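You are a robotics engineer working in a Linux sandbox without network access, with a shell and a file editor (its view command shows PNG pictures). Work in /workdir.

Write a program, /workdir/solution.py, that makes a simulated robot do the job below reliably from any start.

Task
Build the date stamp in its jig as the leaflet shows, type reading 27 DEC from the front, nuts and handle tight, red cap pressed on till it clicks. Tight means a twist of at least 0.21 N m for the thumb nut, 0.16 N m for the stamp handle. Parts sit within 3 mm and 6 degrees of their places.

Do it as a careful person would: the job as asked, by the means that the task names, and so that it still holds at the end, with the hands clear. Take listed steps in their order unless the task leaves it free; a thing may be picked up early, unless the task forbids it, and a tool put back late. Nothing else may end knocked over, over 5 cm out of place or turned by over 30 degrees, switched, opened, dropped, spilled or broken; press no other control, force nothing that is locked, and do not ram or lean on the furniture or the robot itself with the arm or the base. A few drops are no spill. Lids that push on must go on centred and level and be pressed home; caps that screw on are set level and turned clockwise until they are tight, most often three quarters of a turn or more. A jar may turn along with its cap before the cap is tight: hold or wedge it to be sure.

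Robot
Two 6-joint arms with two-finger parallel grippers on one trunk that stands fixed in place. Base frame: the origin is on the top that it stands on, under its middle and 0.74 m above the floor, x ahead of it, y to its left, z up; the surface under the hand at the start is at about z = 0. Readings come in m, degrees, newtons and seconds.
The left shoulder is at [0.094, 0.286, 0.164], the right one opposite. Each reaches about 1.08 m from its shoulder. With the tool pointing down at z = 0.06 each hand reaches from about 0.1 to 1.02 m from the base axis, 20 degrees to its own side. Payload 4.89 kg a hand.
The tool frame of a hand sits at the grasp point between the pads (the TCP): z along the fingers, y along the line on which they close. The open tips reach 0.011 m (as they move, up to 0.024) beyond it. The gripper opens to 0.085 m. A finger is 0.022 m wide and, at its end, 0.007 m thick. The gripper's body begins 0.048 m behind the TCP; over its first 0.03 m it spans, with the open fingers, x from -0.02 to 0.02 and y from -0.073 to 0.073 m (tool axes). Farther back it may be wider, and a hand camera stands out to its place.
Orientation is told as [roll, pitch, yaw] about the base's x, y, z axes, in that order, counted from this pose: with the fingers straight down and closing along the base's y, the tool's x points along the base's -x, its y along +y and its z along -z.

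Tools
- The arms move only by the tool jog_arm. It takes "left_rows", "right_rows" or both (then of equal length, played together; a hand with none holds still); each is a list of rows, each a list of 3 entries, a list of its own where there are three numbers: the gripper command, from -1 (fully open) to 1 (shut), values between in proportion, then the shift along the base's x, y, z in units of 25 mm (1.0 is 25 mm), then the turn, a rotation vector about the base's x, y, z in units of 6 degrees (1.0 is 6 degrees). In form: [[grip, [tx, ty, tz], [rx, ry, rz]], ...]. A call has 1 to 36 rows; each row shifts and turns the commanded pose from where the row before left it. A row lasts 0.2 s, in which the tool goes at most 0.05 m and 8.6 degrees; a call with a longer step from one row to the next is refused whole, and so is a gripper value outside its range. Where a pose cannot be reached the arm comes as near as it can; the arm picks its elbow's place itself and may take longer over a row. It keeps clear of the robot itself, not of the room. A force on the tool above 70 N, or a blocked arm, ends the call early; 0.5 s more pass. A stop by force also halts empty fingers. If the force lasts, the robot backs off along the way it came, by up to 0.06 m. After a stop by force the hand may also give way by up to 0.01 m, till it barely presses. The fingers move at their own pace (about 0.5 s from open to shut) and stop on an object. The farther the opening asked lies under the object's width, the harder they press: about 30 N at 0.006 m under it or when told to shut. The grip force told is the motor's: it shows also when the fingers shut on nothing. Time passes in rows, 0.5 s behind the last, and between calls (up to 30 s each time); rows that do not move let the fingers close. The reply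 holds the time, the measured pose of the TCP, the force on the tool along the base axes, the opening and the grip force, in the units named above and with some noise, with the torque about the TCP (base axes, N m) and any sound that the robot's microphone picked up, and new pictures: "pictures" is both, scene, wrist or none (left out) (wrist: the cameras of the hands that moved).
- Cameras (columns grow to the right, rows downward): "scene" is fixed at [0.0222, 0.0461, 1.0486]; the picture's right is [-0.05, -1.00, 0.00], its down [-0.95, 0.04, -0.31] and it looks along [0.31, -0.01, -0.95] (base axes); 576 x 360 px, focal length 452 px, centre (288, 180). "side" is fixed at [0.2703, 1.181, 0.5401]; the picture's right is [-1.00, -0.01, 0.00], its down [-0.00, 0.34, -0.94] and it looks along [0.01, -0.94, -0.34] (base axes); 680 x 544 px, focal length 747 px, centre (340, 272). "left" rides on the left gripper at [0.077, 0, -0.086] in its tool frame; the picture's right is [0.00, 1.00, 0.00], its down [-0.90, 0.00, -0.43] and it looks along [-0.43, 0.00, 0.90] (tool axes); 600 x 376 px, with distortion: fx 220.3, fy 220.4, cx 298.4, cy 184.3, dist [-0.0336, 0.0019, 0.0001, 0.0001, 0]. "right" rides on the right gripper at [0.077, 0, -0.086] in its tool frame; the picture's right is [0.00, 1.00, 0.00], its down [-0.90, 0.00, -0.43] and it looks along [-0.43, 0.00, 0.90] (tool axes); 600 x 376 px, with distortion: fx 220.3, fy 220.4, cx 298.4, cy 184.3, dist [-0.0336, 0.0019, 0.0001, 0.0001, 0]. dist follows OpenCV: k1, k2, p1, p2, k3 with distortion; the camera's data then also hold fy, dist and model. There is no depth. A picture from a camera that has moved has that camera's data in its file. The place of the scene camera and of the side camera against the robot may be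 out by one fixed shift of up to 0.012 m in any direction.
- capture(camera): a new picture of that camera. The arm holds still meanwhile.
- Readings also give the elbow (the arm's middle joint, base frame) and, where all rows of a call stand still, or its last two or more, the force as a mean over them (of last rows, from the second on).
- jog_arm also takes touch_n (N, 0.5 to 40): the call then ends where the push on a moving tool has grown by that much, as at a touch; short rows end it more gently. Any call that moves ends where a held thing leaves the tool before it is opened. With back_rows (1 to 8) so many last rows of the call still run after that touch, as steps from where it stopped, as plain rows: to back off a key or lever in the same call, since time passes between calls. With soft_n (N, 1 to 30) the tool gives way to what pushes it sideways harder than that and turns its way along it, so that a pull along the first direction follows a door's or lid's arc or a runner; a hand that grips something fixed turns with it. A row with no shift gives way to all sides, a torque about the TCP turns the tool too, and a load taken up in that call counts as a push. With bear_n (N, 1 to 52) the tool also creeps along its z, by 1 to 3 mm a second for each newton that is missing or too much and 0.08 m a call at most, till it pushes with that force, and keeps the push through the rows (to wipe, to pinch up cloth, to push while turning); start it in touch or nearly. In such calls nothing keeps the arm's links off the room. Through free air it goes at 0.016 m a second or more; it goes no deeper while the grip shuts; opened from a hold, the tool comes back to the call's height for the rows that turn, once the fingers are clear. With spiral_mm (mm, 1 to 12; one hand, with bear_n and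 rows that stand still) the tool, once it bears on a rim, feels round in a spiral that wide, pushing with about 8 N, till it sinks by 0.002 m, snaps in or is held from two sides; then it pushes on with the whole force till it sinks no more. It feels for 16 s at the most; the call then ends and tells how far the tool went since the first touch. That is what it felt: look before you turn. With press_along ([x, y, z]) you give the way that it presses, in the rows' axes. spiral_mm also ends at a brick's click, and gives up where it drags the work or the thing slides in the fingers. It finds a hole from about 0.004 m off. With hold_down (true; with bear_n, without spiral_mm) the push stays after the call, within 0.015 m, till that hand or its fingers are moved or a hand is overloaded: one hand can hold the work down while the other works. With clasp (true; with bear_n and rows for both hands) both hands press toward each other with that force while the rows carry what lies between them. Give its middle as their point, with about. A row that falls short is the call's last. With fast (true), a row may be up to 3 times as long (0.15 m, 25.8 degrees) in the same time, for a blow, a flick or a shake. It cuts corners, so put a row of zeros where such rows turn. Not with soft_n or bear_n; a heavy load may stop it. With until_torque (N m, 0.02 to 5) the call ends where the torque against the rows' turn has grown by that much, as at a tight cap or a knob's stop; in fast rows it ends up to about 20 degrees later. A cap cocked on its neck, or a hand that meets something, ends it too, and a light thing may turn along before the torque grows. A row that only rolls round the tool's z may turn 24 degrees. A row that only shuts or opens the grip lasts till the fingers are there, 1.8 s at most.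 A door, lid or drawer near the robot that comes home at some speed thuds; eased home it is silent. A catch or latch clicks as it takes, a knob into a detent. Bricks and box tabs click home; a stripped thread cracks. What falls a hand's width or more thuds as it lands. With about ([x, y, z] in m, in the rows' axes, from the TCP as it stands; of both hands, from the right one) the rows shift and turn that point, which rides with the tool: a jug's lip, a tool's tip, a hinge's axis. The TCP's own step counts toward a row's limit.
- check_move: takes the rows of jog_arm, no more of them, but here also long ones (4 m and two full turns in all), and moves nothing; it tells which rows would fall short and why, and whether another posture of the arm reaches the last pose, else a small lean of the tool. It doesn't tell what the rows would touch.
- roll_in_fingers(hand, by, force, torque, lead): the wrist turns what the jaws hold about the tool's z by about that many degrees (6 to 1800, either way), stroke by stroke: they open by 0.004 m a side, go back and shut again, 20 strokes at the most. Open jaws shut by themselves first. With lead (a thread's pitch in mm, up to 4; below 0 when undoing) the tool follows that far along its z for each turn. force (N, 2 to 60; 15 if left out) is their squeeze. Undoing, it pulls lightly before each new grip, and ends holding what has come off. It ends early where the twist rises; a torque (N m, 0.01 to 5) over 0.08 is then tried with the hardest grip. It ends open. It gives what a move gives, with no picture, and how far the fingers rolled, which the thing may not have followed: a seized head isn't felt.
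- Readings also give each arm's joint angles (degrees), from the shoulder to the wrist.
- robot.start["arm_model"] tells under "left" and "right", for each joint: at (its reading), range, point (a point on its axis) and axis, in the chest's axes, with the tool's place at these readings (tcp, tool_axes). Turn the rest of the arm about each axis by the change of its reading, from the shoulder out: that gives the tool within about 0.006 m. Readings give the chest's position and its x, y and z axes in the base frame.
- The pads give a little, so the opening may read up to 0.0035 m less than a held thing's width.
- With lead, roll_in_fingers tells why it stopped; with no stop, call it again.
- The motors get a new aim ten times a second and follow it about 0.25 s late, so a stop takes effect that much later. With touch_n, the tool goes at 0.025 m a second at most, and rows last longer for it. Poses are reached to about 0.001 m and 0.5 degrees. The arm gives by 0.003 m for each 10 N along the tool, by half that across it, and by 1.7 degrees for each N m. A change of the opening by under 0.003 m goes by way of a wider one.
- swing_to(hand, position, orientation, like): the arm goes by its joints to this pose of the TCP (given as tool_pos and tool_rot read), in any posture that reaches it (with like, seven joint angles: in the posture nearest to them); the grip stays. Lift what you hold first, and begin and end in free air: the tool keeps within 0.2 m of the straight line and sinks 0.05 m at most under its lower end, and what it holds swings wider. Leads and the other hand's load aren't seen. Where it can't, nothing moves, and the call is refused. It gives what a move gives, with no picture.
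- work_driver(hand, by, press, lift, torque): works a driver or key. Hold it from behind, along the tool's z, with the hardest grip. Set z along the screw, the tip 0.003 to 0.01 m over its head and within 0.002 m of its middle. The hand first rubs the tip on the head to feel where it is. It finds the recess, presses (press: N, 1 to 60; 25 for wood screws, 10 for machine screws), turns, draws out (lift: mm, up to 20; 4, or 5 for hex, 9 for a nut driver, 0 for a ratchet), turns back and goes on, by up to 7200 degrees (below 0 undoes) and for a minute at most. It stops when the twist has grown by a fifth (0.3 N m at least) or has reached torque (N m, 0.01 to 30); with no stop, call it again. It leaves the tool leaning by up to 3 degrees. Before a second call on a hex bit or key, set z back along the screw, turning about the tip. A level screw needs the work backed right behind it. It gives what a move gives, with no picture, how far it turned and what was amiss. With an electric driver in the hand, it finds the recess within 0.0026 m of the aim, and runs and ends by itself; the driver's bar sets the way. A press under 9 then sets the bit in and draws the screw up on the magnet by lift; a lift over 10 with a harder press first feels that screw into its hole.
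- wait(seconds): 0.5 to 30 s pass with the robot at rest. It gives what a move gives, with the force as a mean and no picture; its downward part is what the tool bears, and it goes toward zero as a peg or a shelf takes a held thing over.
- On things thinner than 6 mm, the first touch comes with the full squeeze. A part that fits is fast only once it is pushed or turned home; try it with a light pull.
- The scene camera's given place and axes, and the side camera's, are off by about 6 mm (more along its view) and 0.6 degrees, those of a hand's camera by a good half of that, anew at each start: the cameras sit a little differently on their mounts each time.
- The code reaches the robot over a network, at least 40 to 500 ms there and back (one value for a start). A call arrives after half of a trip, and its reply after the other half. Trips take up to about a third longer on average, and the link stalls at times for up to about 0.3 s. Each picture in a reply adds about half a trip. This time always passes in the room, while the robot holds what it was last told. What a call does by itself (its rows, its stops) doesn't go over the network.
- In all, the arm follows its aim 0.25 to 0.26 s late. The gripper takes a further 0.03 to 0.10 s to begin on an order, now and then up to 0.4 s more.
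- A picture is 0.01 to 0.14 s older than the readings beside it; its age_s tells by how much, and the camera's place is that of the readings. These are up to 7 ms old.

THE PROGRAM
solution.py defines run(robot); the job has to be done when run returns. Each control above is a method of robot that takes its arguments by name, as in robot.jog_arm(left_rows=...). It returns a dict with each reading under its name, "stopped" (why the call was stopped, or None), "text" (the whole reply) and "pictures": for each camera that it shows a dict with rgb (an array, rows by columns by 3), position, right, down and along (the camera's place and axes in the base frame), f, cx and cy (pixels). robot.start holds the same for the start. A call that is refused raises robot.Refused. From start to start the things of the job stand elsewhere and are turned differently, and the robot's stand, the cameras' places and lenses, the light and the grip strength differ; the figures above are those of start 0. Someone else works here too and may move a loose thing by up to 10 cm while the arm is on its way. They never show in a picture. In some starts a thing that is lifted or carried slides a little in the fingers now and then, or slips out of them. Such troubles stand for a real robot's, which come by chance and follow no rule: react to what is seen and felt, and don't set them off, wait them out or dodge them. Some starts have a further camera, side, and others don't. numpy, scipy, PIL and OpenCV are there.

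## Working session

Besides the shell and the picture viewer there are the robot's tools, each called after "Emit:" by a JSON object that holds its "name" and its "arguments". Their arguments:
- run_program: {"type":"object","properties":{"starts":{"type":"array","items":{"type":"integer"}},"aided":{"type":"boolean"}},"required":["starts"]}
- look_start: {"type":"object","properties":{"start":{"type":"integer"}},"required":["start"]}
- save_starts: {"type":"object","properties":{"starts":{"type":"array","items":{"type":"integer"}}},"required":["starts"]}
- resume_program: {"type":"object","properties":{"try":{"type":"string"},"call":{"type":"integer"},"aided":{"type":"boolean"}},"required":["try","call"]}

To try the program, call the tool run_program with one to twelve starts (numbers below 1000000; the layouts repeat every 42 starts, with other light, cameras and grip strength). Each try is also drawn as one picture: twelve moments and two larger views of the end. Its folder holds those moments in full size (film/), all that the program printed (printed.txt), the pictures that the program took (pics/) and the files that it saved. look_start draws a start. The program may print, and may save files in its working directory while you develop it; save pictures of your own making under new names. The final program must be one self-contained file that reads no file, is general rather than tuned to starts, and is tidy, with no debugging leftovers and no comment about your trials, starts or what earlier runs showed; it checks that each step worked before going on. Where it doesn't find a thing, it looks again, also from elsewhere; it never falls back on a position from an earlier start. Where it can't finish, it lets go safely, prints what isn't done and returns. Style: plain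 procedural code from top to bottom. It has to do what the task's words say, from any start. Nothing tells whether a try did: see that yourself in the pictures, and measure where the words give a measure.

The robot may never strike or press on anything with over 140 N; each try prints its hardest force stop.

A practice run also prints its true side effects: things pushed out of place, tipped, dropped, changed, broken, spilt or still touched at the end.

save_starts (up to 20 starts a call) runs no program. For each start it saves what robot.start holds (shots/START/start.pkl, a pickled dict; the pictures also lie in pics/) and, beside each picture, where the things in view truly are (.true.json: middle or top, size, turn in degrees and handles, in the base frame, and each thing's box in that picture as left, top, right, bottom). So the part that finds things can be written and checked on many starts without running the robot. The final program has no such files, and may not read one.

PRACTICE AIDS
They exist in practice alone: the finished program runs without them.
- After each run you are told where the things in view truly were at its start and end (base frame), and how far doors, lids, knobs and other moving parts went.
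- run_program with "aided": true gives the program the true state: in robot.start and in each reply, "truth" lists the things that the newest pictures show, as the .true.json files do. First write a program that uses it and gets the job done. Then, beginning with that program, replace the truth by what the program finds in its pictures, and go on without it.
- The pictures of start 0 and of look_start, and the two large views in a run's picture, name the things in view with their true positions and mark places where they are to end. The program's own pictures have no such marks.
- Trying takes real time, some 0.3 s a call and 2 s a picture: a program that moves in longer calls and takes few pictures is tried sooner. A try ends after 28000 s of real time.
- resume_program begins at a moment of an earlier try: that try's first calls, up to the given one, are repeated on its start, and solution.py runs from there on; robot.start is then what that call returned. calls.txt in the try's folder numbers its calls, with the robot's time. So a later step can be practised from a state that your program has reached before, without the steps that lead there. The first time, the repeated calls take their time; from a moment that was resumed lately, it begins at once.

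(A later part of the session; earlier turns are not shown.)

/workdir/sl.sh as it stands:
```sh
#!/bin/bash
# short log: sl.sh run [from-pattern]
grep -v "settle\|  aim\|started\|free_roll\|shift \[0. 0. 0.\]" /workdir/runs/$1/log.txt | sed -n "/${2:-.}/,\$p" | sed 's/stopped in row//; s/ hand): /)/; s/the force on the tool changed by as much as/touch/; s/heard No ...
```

```bash
cd /workdir; ./sl.sh 018_start80 . 150| sed -n '2,26p'; ./sl.sh 018_start77 . 150 | sed -n '2,26p';  ./sl.sh 018_start69 "step top plate" 160 | head -20; ./sl.sh 018_start44 "step red" 160 | head -12
```

```text
[60 78s] survey cpu 16 {'left': 608, 'right': -620, 'back': 604} views 18
[60 78s]        jig at [209.8  -5.   14. ] tilt 0 s0.00  ERR [-0.2  0.  -0. ] tilt 0
[60 78s]        frame at [209.8  -5.1  50.5] tilt 0 s0.00  ERR [-0.2 -0.1  2.5] tilt 0 dyaw -0.0
[60 78s]        board at [ 209.5 -285.3   10.5] tilt 0 s0.66  ERR [-0.5 -0.3 -0.5] tilt 0
[60 78s]        case at [210.1 239.9  13. ] tilt 0 s0.60  ERR [ 0.1 -0.1  0. ] tilt 0
[60 78s]        leaflet at [ 491.5 -263.7  132.5] tilt 0 s0.51  ERR [ 0.5 -1.7 -0.5] tilt 0
[60 78s]        handle at [ 180.  -315.    44.6] tilt 0 s0.61  ERR [-0.  -0.  -0.4] tilt 0
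[60 78s]        cap at [ 189.6 -364.1   15.5] tilt 0 s0.76  ERR [-0.4 -0.1 -0.5] tilt 0
[60 78s]        nut at [ 179.6 -254.9   15.5] tilt 0 s0.76  ERR [-0.4  0.1 -0.5] tilt 0
[60 78s]        nut at [ 177.7 -211.2   15.5] tilt 0 s0.76  ERR [-0.3 -0.2 -0.5] tilt 0
[60 78s]        plate at [ 315.9 -300.7   15.2] tilt 7 s0.78  ERR [-0.1  0.3  0.2] tilt 5 dyaw -0.2
[60 78s]        block5 at [239.8 182.9  26.3] tilt 0 s0.81 m0.91  ERR [-0.2 -0.1  0.3] tilt 0 dyaw 0.4
[60 78s]        blockN at [239.8 258.8  26.1] tilt 0 s0.80 m0.89  ERR [-0.2 -0.2  0.1] tilt 0 dyaw -0.2
[60 78s]        blockE at [179.9 182.9  26.3] tilt 0 s0.80 m0.92  ERR [-0.1 -0.1  0.3] tilt 0 dyaw 0.3
[60 78s]        blockD at [239.8 220.8  26.1] tilt 0 s0.78 m0.90  ERR [-0.2 -0.2  0.1] tilt 0 dyaw 0.1
[60 78s]        block1 at [179.9 220.7  26.4] tilt 0 s0.76 m0.89  ERR [-0.1 -0.3  0.4] tilt 0 dyaw 0.3
[60 78s]        block7 at [316.1 263.5  20. ] tilt 0 s0.70 m0.86  ERR [ 0.1 -0.5 -0. ] tilt 0 dyaw 1.1
[60 78s]        block2 at [229.  136.8  12. ] tilt 90 s0.68 m0.79  ERR [-0.  -0.2  0. ] tilt 90 dyaw -0.1
[60 78s]        blockC at [179.9 296.6  26.1] tilt 0 s0.65 m0.87  ERR [-0.1 -0.4  0.1] tilt 0 dyaw 0.5
[60 78s] ==== step type block 2 real 92 cpu 16
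[60 78s] == install type block 2
[60 78s]  plan cpu 1.5 None
[66 98s]  sight v[18, 19] block2 at [228.7 136.7  12. ] tilt 90 s0.63 m0.83  ERR [-0.3 -0.3 -0. ] tilt 90 dyaw -0.4 cpu 0.9
[66 98s]  plan cpu 1.4 None
[66 98s]  grasp None
[60 67s] survey cpu 30 {'left': 564, 'right': -672, 'back': 755} views 18
[60 67s]        jig at [359.7 -55.2  14. ] tilt 0 s0.00  ERR [-0.3 -0.2 -0. ] tilt 0
[60 67s]        frame at [359.8 -55.3  50.5] tilt 0 s0.00  ERR [-0.2 -0.3  2.5] tilt 0 dyaw 0.0
[60 67s]        board at [ 360.2 -335.3   10.5] tilt 0 s0.67  ERR [ 0.2 -0.3 -0.5] tilt 0
[60 67s]        case at [359.7 189.8  13. ] tilt 0 s0.59  ERR [-0.3 -0.2  0. ] tilt 0
[60 67s]        leaflet at [ 645.5 -337.1  132.5] tilt 0 s0.63  ERR [ 1.5 -4.1 -0.5] tilt 0
[60 67s]        handle at [ 330.5 -365.2   44.5] tilt 0 s0.64  ERR [ 0.5 -0.2 -0.5] tilt 0
[60 67s]        cap at [ 342.9 -461.6   11.1] tilt 24 s0.85  ERR [-0.1 -0.6 -0.9] tilt 19
[60 67s]        nut at [ 330.  -305.3   15.5] tilt 0 s0.79  ERR [ 0.  -0.3 -0.5] tilt 0
[60 67s]        nut at [ 338.  -222.3   15. ] tilt 0 s0.78  ERR [ 0.  -0.3 -1. ] tilt 0
[60 67s]        plate at [ 487.8 -174.2   10.5] tilt 0 s0.53  ERR [-0.2 -0.2 -0.5] tilt 0 dyaw 0.3
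[60 67s]        block1 at [329.7 170.9  25.9] tilt 0 s0.84 m0.92  ERR [-0.3 -0.1 -0.1] tilt 0 dyaw 0.6
[60 67s]        blockE at [329.6 132.9  26.6] tilt 0 s0.83 m0.89  ERR [-0.4 -0.1  0.6] tilt 0 dyaw 0.4
[60 67s]        blockC at [329.6 246.8  26. ] tilt 0 s0.82 m0.92  ERR [-0.4 -0.2  0. ] tilt 0 dyaw 0.6
[60 67s]        blockN at [389.5 208.7  26.5] tilt 0 s0.80 m0.89  ERR [-0.5 -0.3  0.5] tilt 0 dyaw 1.6
[60 67s]        blockD at [389.5 170.9  26.7] tilt 0 s0.76 m0.90  ERR [-0.5 -0.1  0.7] tilt 0 dyaw 0.8
[60 67s]        block5 at [389.6 132.9  26.1] tilt 0 s0.74 m0.91  ERR [-0.4 -0.1  0.1] tilt 0 dyaw 0.4
[60 67s]        block7 at [269.  119.6  20. ] tilt 0 s0.68 m0.90  ERR [ 0.  -0.4  0. ] tilt 0 dyaw 1.5
[60 67s]        block7 at [467.2 152.6  10. ] tilt 90 s0.50 m0.61  ERR [ 2.2 -1.4 -0. ] tilt 90 dyaw 5.2
[60 67s] ==== step type block 2 real 122 cpu 30
[60 67s] == install type block 2
[60 67s]  plan cpu 2.6 None
[66 103s]  sight v[18, 19] block2 at [464.2 154.2  10. ] tilt 90 s0.49 m0.40  ERR [-0.8  0.2 -0. ] tilt 90 dyaw 19.9 cpu 1.7
[66 103s]  plan cpu 2.6 None
[66 103s]  grasp None
[257 329s] ==== step top plate real 318 cpu 27
[263 336s]  sits_right v[59, 60] True [0.8 0.2 1. ]  ERR [ 0.3 -0.3 -0. ] tilt 0 dyaw 0.7
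[263 336s]  sits_right v[59, 60] True [ 0.7 -0.2  0.5]  ERR [1.3 0.6 0. ] tilt 0 dyaw 0.3
[263 336s]  sits_right v[59, 60] True [0.7 0.3 0.6]  ERR [ 1.2 -0.4  0. ] tilt 0 dyaw 0.4
[263 336s]  sits_right v[59, 60] False [ 3.4 -6.8  0.2]  ERR [ 3.1 -2.6 -6.8] tilt 0 dyaw -0.0
[263 336s]  sits_right v[59, 60] True [1.1 0.4 0.1]  ERR [ 0.2 -0.1  0. ] tilt 0 dyaw 0.9
[263 336s] == install type block E
[263 336s]  plan cpu 3.4 None
[271 349s]  sight v[61, 62] blockE at [261.2 -84.2  34.2] tilt 0 s0.75 m0.94  ERR [ 1.2 -0.2  0.2] tilt 0 dyaw -0.6 cpu 0.2
[271 349s]  plan cpu 3.3 None
[271 349s]  grasp None
[271 349s]  plan cpu 3.3 None
[277 360s]  sight v[63, 64] blockE at [260.9 -84.1  34.6] tilt 0 s0.75 m0.94  ERR [ 0.9 -0.1  0.6] tilt 0 dyaw -0.5 cpu 0.3
[277 360s]  plan cpu 3.5 None
[277 360s]  grasp None
[277 360s]  plan cpu 3.2 None
[283 372s]  sight v[65, 66] blockE at [261.1 -84.1  34.3] tilt 0 s0.75 m0.94  ERR [ 1.1 -0.1  0.3] tilt 0 dyaw -0.5 cpu 0.3
[283 372s]  plan cpu 4.1 None
[283 372s]  grasp None
[283 372s]  plan cpu 3.3 None
[639 939s] ==== step red cap real 1060 cpu 38
[639 939s] == install red cap
[639 939s]  plan cpu 0.8 None
[639 939s] sight raised the cap is not where it was
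[639 939s] grasp raised the cap is not where it was
[645 947s] search_near cpu 0 [ 150.3 -488.9    7.5] ['cap at [ 150.2 -488.6    7.5] tilt 0 s0.83']
[645 947s]  plan cpu 0.4 right direct=False plain=False w31 open49 cost10.7 lean 35 roll -150 grip [ 5.5 -4.6 27.3]
[648 953s] sight raised the cap is not where it was
[648 953s] grasp raised the cap is not where it was
[654 964s] search_near cpu 0 [ 150.2 -488.6    7.5] ['cap at [ 150.1 -488.5    7.5] tilt 0 s0.83']
[654 964s]  plan cpu 0.3 right direct=False plain=False w31 open49 cost10.7 lean 35 roll -150 grip [ 5.5 -4.6 27.3]
[657 969s] sight raised the cap is not where it was
```

```bash
cd /workdir; wc -l src/*.py; cat build.py; cat src/p10_geom.py src/p20_things.py
```

```text
  150 src/p10_geom.py
   57 src/p20_things.py
  320 src/p30_arms.py
  130 src/p40_views.py
  168 src/p50_fit.py
   71 src/p55_signs.py
   73 src/p57_lie.py
  178 src/p60_find.py
  125 src/p70_look.py
  126 src/p80_grips.py
  351 src/p90_work.py
 1749 total
import sys,glob
src=''.join(open(f).read() for f in sorted(glob.glob('/workdir/src/p*.py')))
if len(sys.argv)>1 and sys.argv[1]=='final': open('/workdir/solution.py','w').write(src)
else: open('/workdir/solution.py','w').write(src+'\n\nRESUME=%r\n'%(sys.argv[2:] if len(sys.argv)>2 else None)+open('/workdir/layer.py').read())
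compile(open('/workdir/solution.py').read(),'s','exec'); print(len(src.splitlines()),'lines')
from functools import lru_cache
from itertools import islice, product

import cv2
import numpy as np
from scipy import ndimage
from scipy.linalg import block_diag
from scipy.spatial import cKDTree
from scipy.spatial.transform import Rotation

# ---------------------------------------------------------------------------
# Poses. Lengths are in mm, angles in degrees, poses are 4 x 4 matrices.
# ---------------------------------------------------------------------------

UP = np.array([0.0, 0.0, 1.0])


def unit(v):
    v = np.asarray(v, float)
    return v / (np.linalg.norm(v, axis=-1, keepdims=True) + 1e-12)


def pose(place=(0, 0, 0), turn=(0, 0, 0)):
    """The pose at a place, turned by a rotation vector."""
    T = np.eye(4)
    T[:3, :3] = cv2.Rodrigues(np.radians(np.asarray(turn, float)))[0]
    T[:3, 3] = place
    return T


def pose_from_axes(place, y, z):
    """The pose with the given z axis and its y axis as near to y as can be."""
    z = unit(z)
    x = unit(np.cross(y, z))
    T = np.eye(4)
    T[:3] = np.column_stack([x, np.cross(z, x), z, place])
    return T


def inverse(T):
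    return np.linalg.inv(T)


def carry(T, points):
    return np.asarray(points, float) @ T[:3, :3].T + T[:3, 3]


def shifted(T, by):
    return pose(by) @ T


def turn_between(A, B):
    """The rotation vector, in base axes, that takes A to B."""
    return Rotation.from_matrix(B[:3, :3] @ A[:3, :3].T).as_rotvec(degrees=True)


def angle(a, b):
    return np.degrees(np.arccos(np.clip(unit(a) @ unit(b), -1, 1)))


def heading(degrees):
    return np.array([np.cos(np.radians(degrees)), np.sin(np.radians(degrees)), 0.0])


# ---------------------------------------------------------------------------
# Shapes: convex pieces, and the edges by which a camera sees them.
# ---------------------------------------------------------------------------

def ring(radius, z, sides=36, x=0.0, y=0.0):
    a = (np.arange(sides) + 0.5) * 2 * np.pi / sides
    return np.column_stack([x + radius * np.cos(a), y + radius * np.sin(a), np.full(sides, z)])


def oblong(wide, deep, z, x=0.0, y=0.0):
    return np.array([[x + i * wide / 2, y + j * deep / 2, z] for i, j in ((1, 1), (-1, 1), (-1, -1), (1, -1))])


def piece(lower, upper):
    """The convex piece between two rings of corners, with its edges: ends, the two faces, and whether smooth."""
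    lower_next, upper_next = np.roll(lower, -1, 0), np.roll(upper, -1, 0)
    sides = unit(np.cross(lower_next - lower, upper - lower))
    normals = np.vstack([sides, UP, -UP])
    edges = [edge for i, side in enumerate(sides) for edge in (
        (lower[i], upper[i], side, sides[i - 1], False), (lower[i], lower_next[i], side, -UP, False),
        (upper[i], upper_next[i], side, UP, False))]
    return {"corners": np.vstack([lower, upper]), "normals": normals, "edges": edges,
            "offsets": np.sum(normals * np.vstack([lower, upper[0], lower[0]]), 1)}


def box(wide, deep, z0, z1, x=0.0, y=0.0):
    return piece(oblong(wide, deep, z0, x, y), oblong(wide, deep, z1, x, y))


def lathe(profile, creases=(), sides=36, x=0.0, y=0.0):
    """The pieces of a round body with the given radii and heights. Its edges show only on its outline,
    but for the rims named as creases."""
    rings = [ring(radius, z, sides, x, y) for radius, z in profile]
    faces = [unit(np.cross(np.roll(a, -1, 0) - a, b - a)) for a, b in zip(rings, rings[1:])]
    faces = [np.tile(-UP, (sides, 1))] + faces + [np.tile(UP, (sides, 1))]
    edges = [(r[i - 1], r[i], faces[k][i - 1], faces[k + 1][i - 1], k not in creases)
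             for k, r in enumerate(rings) for i in range(sides)]
    pieces = []
    for a, b, face in zip(rings, rings[1:], faces[1:]):
        if b[0, 2] > a[0, 2]:
            edges += [(a[i], b[i], face[i], face[i - 1], True) for i in range(sides)]
            pieces.append(dict(piece(a, b), edges=[]))
    pieces[0]["edges"] = edges
    return pieces


def opening(corners, normal=UP):
    """The edges of a hole in a flat face."""
    return [(a, b, normal, normal, False) for a, b in zip(corners, np.roll(corners, -1, 0))]


def shape(pieces, holes=(), spacing=1.5):
    """Pieces, with points spread along all their edges."""
    rows = []
    for a, b, n1, n2, smooth in [e for p in pieces for e in p["edges"]] + [e for h in holes for e in h]:
        count = max(1, int(np.linalg.norm(b - a) / spacing))
        share = np.linalg.norm(b - a) / count / spacing
        rows += [[*(a + (b - a) * (k + 0.5) / count), *unit(b - a), *n1, *n2, smooth, share] for k in range(count)]
    rows = np.array(rows)
    corners = np.vstack([p["corners"] for p in pieces])
    middle = (corners.min(0) + corners.max(0)) / 2
    return {"pieces": pieces, "corners": corners, "middle": middle,
            "radius": np.linalg.norm(corners - middle, axis=1).max(),
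            "points": rows[:, :3], "along": rows[:, 3:6], "face1": rows[:, 6:9], "face2": rows[:, 9:12],
            "smooth": rows[:, 12] > 0, "share": rows[:, 13]}


def hidden(pieces, points, eye, skin_depth=0.15):
    """Which points have one of the pieces between them and the eye."""
    result = np.zeros(len(points), bool)
    for p in pieces:
        outside = points @ p["normals"].T - p["offsets"] + skin_depth
        closing = (points - eye) @ p["normals"].T
        reach = outside / np.where(np.abs(closing) < 1e-9, 1e-9, closing)
        enter = np.where(closing > -1e-9, reach, 0.0).max(1)
        leave = np.where(closing <= -1e-9, reach, 1.0).min(1)
        result |= enter < leave
    return result


def distance_to(form, T, points):
    """How far the points lie outside a shape at the pose T (below zero: inside)."""
    local = carry(inverse(T), points)
    if "cloud" in form:
        return form["cloud"].query(local)[0] - 5
    return np.min([(local @ p["normals"].T - p["offsets"]).max(1) for p in form["pieces"]], 0)


# ---------------------------------------------------------------------------
# The things of the job. Each has its origin under its middle, with z up; for
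# the stamp's parts x is the way that the type reads and y points to the back.
# ---------------------------------------------------------------------------

TYPE = {"2": -53.0, "7": -29.0, "D": 5.0, "E": 29.0, "C": 53.0}    # the pockets along the frame
POSTS = (-82.0, 82.0)
FRAME_TOP = 34.0

SHAPES = {
    "block": shape([box(14, 18, 0, 20.5), box(20, 24, 20, 40)], spacing=1.2),
    "plate": shape([box(190, 28, 0, 8)] + lathe([(3, 7), (3, 21)], sides=12),
                   [opening(ring(3.5, 8, 12, x=x)) for x in POSTS], spacing=2.5),
    "nut": shape(lathe([(7.3, 0), (7.3, 5.7), (13.8, 5.7), (13.8, 15)], creases=(0, 2, 3)),
                 [opening(ring(3.1, 15, 12)), opening(ring(3.1, 0, 12), -UP)]),
    "handle": shape(lathe([(10.6, 0), (10.6, 14.5), (9.3, 24), (10, 34), (16.8, 46.5), (16.8, 64.5), (16, 66),
                           (4.7, 66), (4.7, 72.6)], creases=(0, 8), sides=28)),
    "cap": shape(lathe([(15.7, 0), (15.7, 11.7), (13.9, 14), (9, 15)], creases=(0,)),
                 [opening(ring(5.5, 0, 16), -UP)]),
    "jig": shape([box(240, 84, 0, 28)], spacing=4),
    "frame": shape([box(190, 44, 25, FRAME_TOP)] + [p for x in POSTS for p in lathe([(3, 33), (3, 76)], sides=12, x=x)],
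                   spacing=2.5),
    "case": shape([box(160, 110, 0, 26)], spacing=4),
    "board": shape([box(230, 120, 0, 8), box(8, 48, 7, 21, -55, 30), box(8, 48, 7, 21, 55, 30)]
                   + lathe([(3, 7), (3, 21)], sides=8, x=30, y=-30), spacing=4),
    "leaflet": shape([piece(oblong(420, 193, 0), oblong(420, 4, 265))], spacing=12),
}
PARTS = {"handle": 1, "cap": 1, "nut": 2, "plate": 1, "block": 8}    # how many there are of each
ROUND = ("nut", "handle", "cap")


def thing(kind, T, form=None):
    return {"kind": kind, "pose": T, "shape": form or SHAPES[kind], "sign": None, "fitted": False}


def middle_of(item):
    return carry(item["pose"], item["shape"]["middle"])


def all_of(job, kind):
    return [item for item in job["things"] if item["kind"] == kind]


def others(job, *these):
    return [item for item in job["things"] if not any(item is one for one in these)]


def gaps(things, points, floor=0.0, limit=90.0):
    """How far each point is from the floor and from the nearest thing, up to a limit."""
    gap = np.minimum(points[:, 2] - floor, limit)
    for item in things:
        near = np.linalg.norm(points - middle_of(item), axis=1) < item["shape"]["radius"] + limit
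        if near.any():
            gap[near] = np.minimum(gap[near], distance_to(item["shape"], item["pose"], points[near]))
    return gap
```

```bash
cd /workdir; cat src/p30_arms.py src/p40_views.py
```

```text
# ---------------------------------------------------------------------------
# The arms: what they reach, what they would touch, and how they are moved.
# ---------------------------------------------------------------------------

SIDES = {"left": 1, "right": -1}
DOWN = np.diag([-1.0, 1.0, -1.0, 1.0])    # the tool with its fingers straight down
IDLE_WIDTH = 46.0
FREE_AIR = 12.0                           # the room kept round hand and load on the way


class Stuck(Exception):
    """The job cannot go on."""


class Lost(Exception):
    """A part is not where it was, or has left the fingers."""


def tool_at(place, yaw=0.0, pitch=0.0):
    return pose(place, UP * yaw) @ pose(turn=(0, pitch, 0)) @ DOWN


def parking(hand):
    return tool_at({"left": (380, 440, 330), "right": (390, -350, 350)}[hand])


def other_hand(hand):
    return "right" if hand == "left" else "left"


def tool(job, hand):
    """The measured pose of a hand's tool."""
    turn = Rotation.from_euler("xyz", job["reading"][hand + "_tool_rot"], degrees=True)
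    return pose(1000 * np.array(job["reading"][hand + "_tool_pos"]), turn.as_rotvec(degrees=True)) @ DOWN


def jaw_width(job, hand):
    return 1000 * job["reading"][hand + "_gripper_width"]


def tip_reach(width):
    """How far the finger tips stand beyond the tool's origin."""
    return np.sqrt(57 ** 2 - (width / 2 - 6.4) ** 2) - 32.9


def finger_boxes(width):
    """Boxes round pads, knuckles and palm in the tool frame, each as two opposite corners."""
    half, tip = width / 2, tip_reach(width)
    boxes = [((-20, -38, -100), (20, 38, -48))]
    for side in (-1, 1):
        boxes += [((-11, side * half, tip - 10), (11, side * (half + 8.5), tip)),
                  ((-11, side * half, tip - 42), (11, side * (half + 13), tip - 10)),
                  ((-15, side * half, tip - 56), (15, side * (half + 31), tip - 42)),
                  ((-19, side * 10, -92), (19, side * max(half + 31, 62), tip - 56))]
    return [np.sort(corners, 0) for corners in boxes]


def skin(low, high, step):
    """Points all over the faces of a box."""
    ticks = [np.linspace(a, b, int(np.ceil((b - a) / step)) + 1) for a, b in zip(low, high)]
    points = np.stack(np.meshgrid(*ticks), -1).reshape(-1, 3)
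    return points[((points == low) | (points == high)).any(1)]


@lru_cache
def hand_cloud(width):
    """Points all over the hand in the tool frame, and the extra room that each needs."""
    clouds = [(skin(low, high, 5.6), 0.0) if high[0] < 12 else (skin(low, high, 14), 4.0)
              for low, high in finger_boxes(width)]
    clouds += [(ring(38, z, 12), 8.0) for z in range(-100, -243, -20)]
    clouds += [(skin((-57, -20, -120), (-30, 20, -83), 20), 8.0), (skin((62, -20, -118), (100, 20, -75), 20), 8.0)]
    return np.vstack([points for points, _ in clouds]), np.concatenate([[extra] * len(p) for p, extra in clouds])


def wrist(job, hand, place, z):
    """The wrist's centre, the heading of the arm's plane and the last axis but one."""
    centre = place - 242 * z
    x, y, _ = centre - job["shoulder"][hand]
    pan = np.degrees(np.arctan2(y, x) + SIDES[hand] * np.arcsin(134 / max(np.hypot(x, y), 134)))
    return centre, pan, unit(np.cross(z, heading(pan + 90)))


def posture(job, hand, T):
    """Where the links are with the tool at T, how far the elbow is bent and the wrist is rolled."""
    shoulder = job["shoulder"][hand]
    centre, pan, axis = wrist(job, hand, T[:3, 3], T[:3, 2])
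    ahead, inward = heading(pan), heading(pan - 90 * SIDES[hand])
    bend_point = centre - 100 * axis
    forearm_end = bend_point - 134 * inward
    span = np.linalg.norm(forearm_end - shoulder)
    rise = np.arctan2(forearm_end[2] - shoulder[2], (forearm_end - shoulder) @ ahead)
    rise += np.arccos(np.clip((span ** 2 + 425 ** 2 - 392 ** 2) / (2 * 425 * span), -1, 1))
    elbow = shoulder + 425 * (np.cos(rise) * ahead + np.sin(rise) * UP)
    return {"pan": pan, "offset": np.hypot(*(centre - shoulder)[:2]),
            "bend": np.degrees(np.arccos(np.clip((span ** 2 - 425 ** 2 - 392 ** 2) / (2 * 425 * 392), -1, 1))),
            "roll": np.degrees(np.arctan2(np.cross(axis, T[:3, 0]) @ T[:3, 2], -axis @ T[:3, 0])),
            "chain": np.array([shoulder * (1, 1, 0), shoulder, shoulder + 138 * inward, elbow + 138 * inward,
                               elbow, forearm_end, bend_point, centre])}


def distance_to_link(points, a, b):
    share = np.clip((points - a) @ (b - a) / ((b - a) @ (b - a)), 0, 1)
    return np.linalg.norm(points - a - share[:, None] * (b - a), axis=1).min()


def along_links(chain, count=5):
    return np.linspace(chain[:-1], chain[1:], count).reshape(-1, 3)


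def in_reach(job, hand, T):
    """Whether the arm can hold the tool at T without meeting itself, the mast, the parked arm or a wall."""
    arm = posture(job, hand, T)
    chain = arm["chain"]
    if arm["offset"] < 145 or abs(arm["pan"]) > 160 or not 15 < arm["bend"] < 156 or abs(arm["roll"]) > 168:
        return False
    points = carry(T, hand_cloud(IDLE_WIDTH)[0][::5])
    if min(points[:, 1].min() - 20, chain[2:, 1].min() - 80) < job["table"]["right"]:
        return False
    if max(points[:, 0].max() + 20, chain[:, 0].max() + 75) > job["table"]["back"] or chain[:, 2].max() > 630:
        return False
    mast, parked = (np.zeros(3), 1000 * UP), job["parked"][other_hand(hand)]
    return (distance_to_link(chain[4:], *mast) > 115 and distance_to_link(points, *mast) > 80
            and parked.query(along_links(chain[4:]))[0].min() > 150 and parked.query(points[::2])[0].min() > 105
            and all(distance_to_link(points, chain[k], chain[k + 1]) > least
                    for k, least in ((0, 102), (1, 92), (2, 92), (4, 55))))


def room(job, hand, poses, width, things, load=None):
    """The least room round hand, arm and load at any of the poses; below zero where out of reach."""
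    if not all(in_reach(job, hand, T) for T in poses):
        return -np.inf
    cloud, extra = hand_cloud(round(width))
    if load is not None:
        cloud, extra = np.vstack([cloud, load]), np.concatenate([extra, np.zeros(len(load))])
    least = np.inf
    for T in poses:
        links = along_links(posture(job, hand, T)["chain"][4:])
        points = np.vstack([carry(T, cloud), links]) + 2 * UP
        least = min(least, (gaps(things, points) - np.concatenate([extra, np.full(len(links), 62)])).min())
    return least


def line(A, B, step=40.0):
    """Poses on the straight way from A to B."""
    shift, turn = B[:3, 3] - A[:3, 3], turn_between(A, B)
    count = int(max(1, np.ceil(np.linalg.norm(shift) / step), np.ceil(np.linalg.norm(turn) / 8)))
    return [pose(A[:3, 3] + shift * s, turn * s) @ shifted(A, -A[:3, 3]) for s in np.arange(1, count + 1) / count]


def sweep(job, hand, A, B):
    """Poses from A to B on which the wrist rolls evenly, and so keeps within its range."""
    rolls = [posture(job, hand, T)["roll"] for T in (A, B)]
    for count in range(len(line(A, B)), 90):
        poses = []
        for s in np.arange(1, count + 1) / count:
            place, z = (1 - s) * A[:3, 3] + s * B[:3, 3], unit((1 - s) * A[:3, 2] + s * B[:3, 2])
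            ahead = carry(pose(turn=-z * ((1 - s) * rolls[0] + s * rolls[1])), wrist(job, hand, place, z)[2])
            poses.append(pose_from_axes(place, np.cross(ahead, z), z))
        if all(np.linalg.norm(turn_between(P, Q)) < 8.4 for P, Q in zip([A] + poses, poses)):
            return poses
    return line(A, B)


def rows_for(job, hand, poses):
    grip = float(np.clip(1 - job["width"][hand] / 42.5, -1, 1))
    return [[grip, ((B[:3, 3] - A[:3, 3]) / 25).tolist(), (turn_between(A, B) / 6).tolist()]
            for A, B in zip([tool(job, hand)] + poses, poses)]


def follow_load(job, hand):
    """Keeps track of what a hand holds."""
    item = job["held"][hand]
    if item is not None:
        item["pose"] = tool(job, hand) @ item["in_hand"]
        if jaw_width(job, hand) < item["width"] - 6:
            job["held"][hand] = None
            raise Lost(f"the {item['kind']} slipped out of the fingers")


def move(job, hand, poses, **options):
    """Leads the tool through the poses. Tells whether it got to the last."""
    rows = rows_for(job, hand, poses)
    for first in range(0, len(rows), 36):
        job["reading"] = job["robot"].jog_arm(**{hand + "_rows": rows[first:first + 36]}, **options)
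        job["heard"] += str(job["reading"].get("heard"))
        follow_load(job, hand)
        if job["reading"]["stopped"] or "out of reach" in job["reading"]["text"]:
            return False
    return True


def move_to(job, hand, goal, step=20.0, **options):
    return move(job, hand, line(tool(job, hand), goal, step), **options)


def move_by(job, hand, shift, step=20.0, **options):
    return move_to(job, hand, shifted(tool(job, hand), shift), step, **options)


def set_jaws(job, hand, width):
    job["width"][hand] = width
    move(job, hand, [tool(job, hand)])


def backed(T, by):
    """The tool drawn back along its fingers."""
    return T @ pose((0, 0, -by))


def settle(job, hand, goal, within):
    """Comes at the goal from behind, again and again, till the tool lands on it."""
    for _ in range(7):
        here = tool(job, hand)
        miss = carry(inverse(goal), here[:3, 3])
        if np.hypot(*miss[:2]) < within and abs(miss[2]) < 2 and np.linalg.norm(turn_between(here, goal)) < within + 0.2:
            return
        move(job, hand, line(here, backed(goal, 6)) + [backed(goal, 3), goal])


def lifted(T, height):
    return shifted(T, UP * max(0.0, height - T[2, 3]))


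def detours(job, hand, start, goal):
    """Lists of corners that may lead to the goal, the plainest first."""
    if np.linalg.norm(goal[:2, 3] - start[:2, 3]) < 150:
        yield [goal]
    for height in (115, 150, 200, 260, 320):
        yield [lifted(start, height), lifted(goal, height), goal]
    chance = job["chance"]
    for _ in range(120):
        ends = []
        for T in (start, goal):
            outward = unit((T[:3, 3] - job["shoulder"][hand]) * (1, 1, 0)) + (0.5, 0, 0)
            ends.append(shifted(T, UP * chance.uniform(10, 160) + outward * chance.uniform(0, 70)))
        place = (ends[0][:3, 3] + ends[1][:3, 3]) / 2 + chance.uniform((0, -80, 0), (160, 80, 120))
        via = lifted(tool_at(place, chance.uniform(-90, 90)), 130)
        yield [ends[0], via, ends[1], goal] if chance.random() < 0.6 else [ends[0], ends[1], goal]


def allowed(job, hand, poses):
    """Asks the robot whether it can follow the poses."""
    some = poses[::-1][::-(-len(poses) // 36)][::-1]
    try:
        return "fall short" not in job["robot"].check_move(**{hand + "_rows": rows_for(job, hand, some)})["text"]
    except job["robot"].Refused:
        return False


def route_to(job, hand, goal, beyond=()):
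    """Poses that lead through free air to the goal, from where the arm can go on beyond; or None."""
    start, held = tool(job, hand), job["held"][hand]
    things = others(job, held)
    load = None if held is None else carry(held["in_hand"], held["shape"]["points"][::3])
    width = jaw_width(job, hand)
    at_start, at_goal = (room(job, hand, [T], width, things, load) for T in (start, goal))
    if at_goal < FREE_AIR / 2:
        return None
    refusals = 0
    for corners in detours(job, hand, start, goal):
        route = []
        for A, B in zip([start] + corners, corners):
            if np.allclose(A, B):
                continue
            leg = sweep(job, hand, A, B)
            needed = min(FREE_AIR, at_goal - 1 if B is goal else np.inf, at_start - 1 if not route else np.inf)
            between = [P for Q, R in zip([A] + leg, leg) for P in line(Q, R, 20)]
            if room(job, hand, between, width, things, load) < needed:
                break
            route += leg + [B]
        else:
            if allowed(job, hand, route + [goal] + list(beyond)):
                return route or [goal]
            refusals += 1
            if refusals == 4:
                break
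    return None


def travel(job, hand, goal, beyond=()):
    """Takes a hand to the goal, with the other one out of its way. Tells whether it got there."""
    for idle in SIDES:
        if idle != hand and np.linalg.norm(tool(job, idle)[:3, 3] - parking(idle)[:3, 3]) > 15:
            park(job, idle)
    route = route_to(job, hand, goal, beyond)
    return route is not None and move(job, hand, route)


def park(job, hand):
    for _ in range(3):
        route = route_to(job, hand, parking(hand))
        if route is not None and move(job, hand, route):
            return
        move_by(job, hand, 30 * UP)
    raise Stuck(f"the {hand} arm finds no way back")


def clear_the_view(job):
    """Draws both hands back and up from where they start, and on to their parking places."""
    drawn_back = {hand: shifted(lifted(tool(job, hand), 305), (-35, 0, 5)) for hand in SIDES}
    for goals, width in ((drawn_back, 85.0), ({hand: parking(hand) for hand in SIDES}, IDLE_WIDTH)):
        job["width"] = dict.fromkeys(SIDES, width)
        ways = {hand: line(tool(job, hand), goals[hand]) for hand in SIDES}
        count = max(len(way) for way in ways.values())
        job["reading"] = job["robot"].jog_arm(**{
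            hand + "_rows": rows_for(job, hand, way + way[-1:] * (count - len(way))) for hand, way in ways.items()})


def new_job(robot):
    job = {"robot": robot, "reading": robot.start, "things": [], "held": dict.fromkeys(SIDES),
           "table": {"left": np.inf, "right": -np.inf, "back": np.inf},
           "mount": {hand: np.eye(4) for hand in SIDES}, "grey": {}, "barred": [], "heard": "",
           "chance": np.random.default_rng(0)}
    job["shoulder"] = {hand: 1000 * np.add(robot.start["chest position"], robot.start["arm_model"][hand]["point"][0])
                       for hand in SIDES}
    chains = {hand: np.vstack([posture(job, hand, parking(hand))["chain"], parking(hand)[:3, 3]]) for hand in SIDES}
    job["parked"] = {hand: cKDTree(along_links(chain, 12)) for hand, chain in chains.items()}
    return job


# ---------------------------------------------------------------------------
# Pictures from the hands' cameras.
# ---------------------------------------------------------------------------

def view_of(job, hand, picture):
    """A picture with its camera's data, and the mask of what the fingers leave free."""
    view = {"hand": hand, "rgb": picture["rgb"], "mount": job["mount"],
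            "told": pose_from_axes(1000 * np.array(picture["position"]), picture["down"], picture["along"]),
            "focal": np.array([picture["f"], picture["fy"]]), "centre": np.array([picture["cx"], picture["cy"]]),
            "warp": picture["dist"][:2], "tool": tool(job, hand), "width": jaw_width(job, hand)}
    return dict(view, free=free_of(view, finger_boxes(view["width"])))


def free_of(view, boxes):
    """The mask of what some boxes of the hand leave free."""
    covered = np.zeros(view["rgb"].shape[:2], np.uint8)
    for low, high in boxes:
        points = carry(view["tool"], skin(low, high, 12))
        ahead = carry(inverse(camera(view)), points)
        spots = project(view, points[np.linalg.norm(ahead[:, :2], axis=1) < 2.4 * ahead[:, 2]])
        cv2.fillConvexPoly(covered, cv2.convexHull(np.round(spots).astype(np.int32)), 1)
    covered[[0, -1]] = covered[:, [0, -1]] = 1
    return cv2.dilate(covered, np.ones((7, 7), np.uint8)) == 0


def take_view(job, hand):
    view = view_of(job, hand, job["robot"].capture(camera=hand)["pictures"][hand])
    return balance(job, view) if job["grey"] else view


def camera(view):
    return view["told"] @ view["mount"][view["hand"]]


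def project(view, points):
    """Where points fall in a picture; those far off to the side or behind fall outside it."""
    C = camera(view)
    local = (np.asarray(points) - C[:3, 3]) @ C[:3, :3]
    rays = local[..., :2] / np.maximum(local[..., 2:], 1e-3)
    square = np.minimum((rays ** 2).sum(-1, keepdims=True), 4.0)
    return np.clip(rays * (1 + view["warp"][0] * square + view["warp"][1] * square ** 2), -9, 9) * view["focal"] \
        + view["centre"]


def sample(image, spots):
    """The picture's values at any array of spots; zero outside."""
    flat = np.asarray(spots, np.float32).reshape(-1, 2)
    padded = np.zeros((-(-len(flat) // 512) * 512 or 512, 2), np.float32)
    padded[:len(flat)] = flat
    values = cv2.remap(image, padded.reshape(-1, 512, 2), None, cv2.INTER_LINEAR)
    return values.reshape(len(padded), -1)[:len(flat)].reshape(np.shape(spots)[:-1] + image.shape[2:])


def in_view(view, spots):
    return sample(view["free"].view(np.uint8), spots) > 0


# Colours as log(red / green) and log(green / blue) against the table's, and how far each may stray.
COLOURS = {"table": (0.0, 0.0, 0.03, 0.03), "steel": (0.035, -0.04, 0.026, 0.032), "paper": (0.068, 0.03, 0.036, 0.036),
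           "cream": (0.12, 0.16, 0.075, 0.085), "wood": (0.31, 0.36, 0.08, 0.12), "brass": (0.31, 1.0, 0.15, 0.42),
           "brown": (0.44, 0.35, 0.085, 0.16), "red": (1.1, 0.1, 0.45, 0.25), "blue": (-0.27, -0.28, 0.13, 0.11),
           "green": (-0.6, 0.27, 0.28, 0.16)}
COLOUR_OF = {"block": "cream", "plate": "steel", "nut": "brass", "handle": "brown", "cap": "red", "jig": "blue",
             "frame": "steel", "case": "wood", "board": "wood", "leaflet": "paper"}


def tints(rgb):
    logs = np.log(rgb + 2.0)
    return logs[..., :2] - logs[..., 1:]


def commonest_colour(pixels, near):
    """The colour of those pixels whose tint gathers round the given one."""
    for spread in (0.06, 0.03):
        alike = pixels[np.abs(tints(pixels) - tints(near)).max(1) < spread]
        if len(alike) > len(pixels) / 10:
            near = np.median(alike, 0)
    return near


def table_pixels(view):
    """What a view shows of the table right in front of the robot."""
    ground = np.stack(np.meshgrid(np.arange(100, 450, 10), np.arange(-480, 481, 10), [0]), -1).reshape(-1, 3)
    spots = project(view, ground)
    return sample(cv2.GaussianBlur(view["rgb"].astype(np.float32), (0, 0), 1), spots[in_view(view, spots)])


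def find_grey(job, views):
    """The table's colour as each camera shows it."""
    for hand in SIDES:
        pixels = np.vstack([table_pixels(view) for view in views if view["hand"] == hand])
        job["grey"][hand] = commonest_colour(pixels, np.median(pixels, 0))


def balance(job, view):
    """Adds the picture's colours as they compare with the table's."""
    soft = cv2.GaussianBlur(view["rgb"].astype(np.float32), (0, 0), 0.7)
    grey = commonest_colour(table_pixels(view), job["grey"][view["hand"]])
    view["tint"] = tints(soft) - tints(grey)
    red, green, blue = np.moveaxis(soft * (100 / job["grey"][view["hand"]]), 2, 0)
    view["tone"] = np.dstack([(red + green + blue) / 3, 1.5 * (red - green), 1.5 * (green - blue)])
    return view


def likeness(tint, colour):
    """From 0 to 1, how well tints agree with a colour."""
    a, b, stray_a, stray_b = COLOURS[colour]
    return 1 / (1 + (((tint[..., 0] - a) / stray_a) ** 2 + ((tint[..., 1] - b) / stray_b) ** 2) ** 2)


def table_grid(job, z, step):
    """Points over the table at the height z: rows along x, columns along y."""
    table = job["table"]
    x = np.arange(40, min(table["back"], 900), step)
    y = np.arange(max(table["right"], -900), min(table["left"], 900), step)
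    return np.stack(np.meshgrid(x, y, [z], indexing="ij"), -1)[:, :, 0].astype(np.float32)


def votes(views, points, colours, blur=1.0):
    """For each colour, the share of the views that show it at the points."""
    sums, count = np.zeros(points.shape[:-1] + (len(colours),), np.float32), np.full(points.shape[:-1], 0.3)
    for view in views:
        spots = project(view, points)
        seen = in_view(view, spots)
        count += seen
        for k, colour in enumerate(colours):
            sums[..., k] += seen * sample(cv2.GaussianBlur(likeness(view["tint"], colour), (0, 0), blur), spots)
    return np.moveaxis(sums / count[..., None], -1, 0)
```

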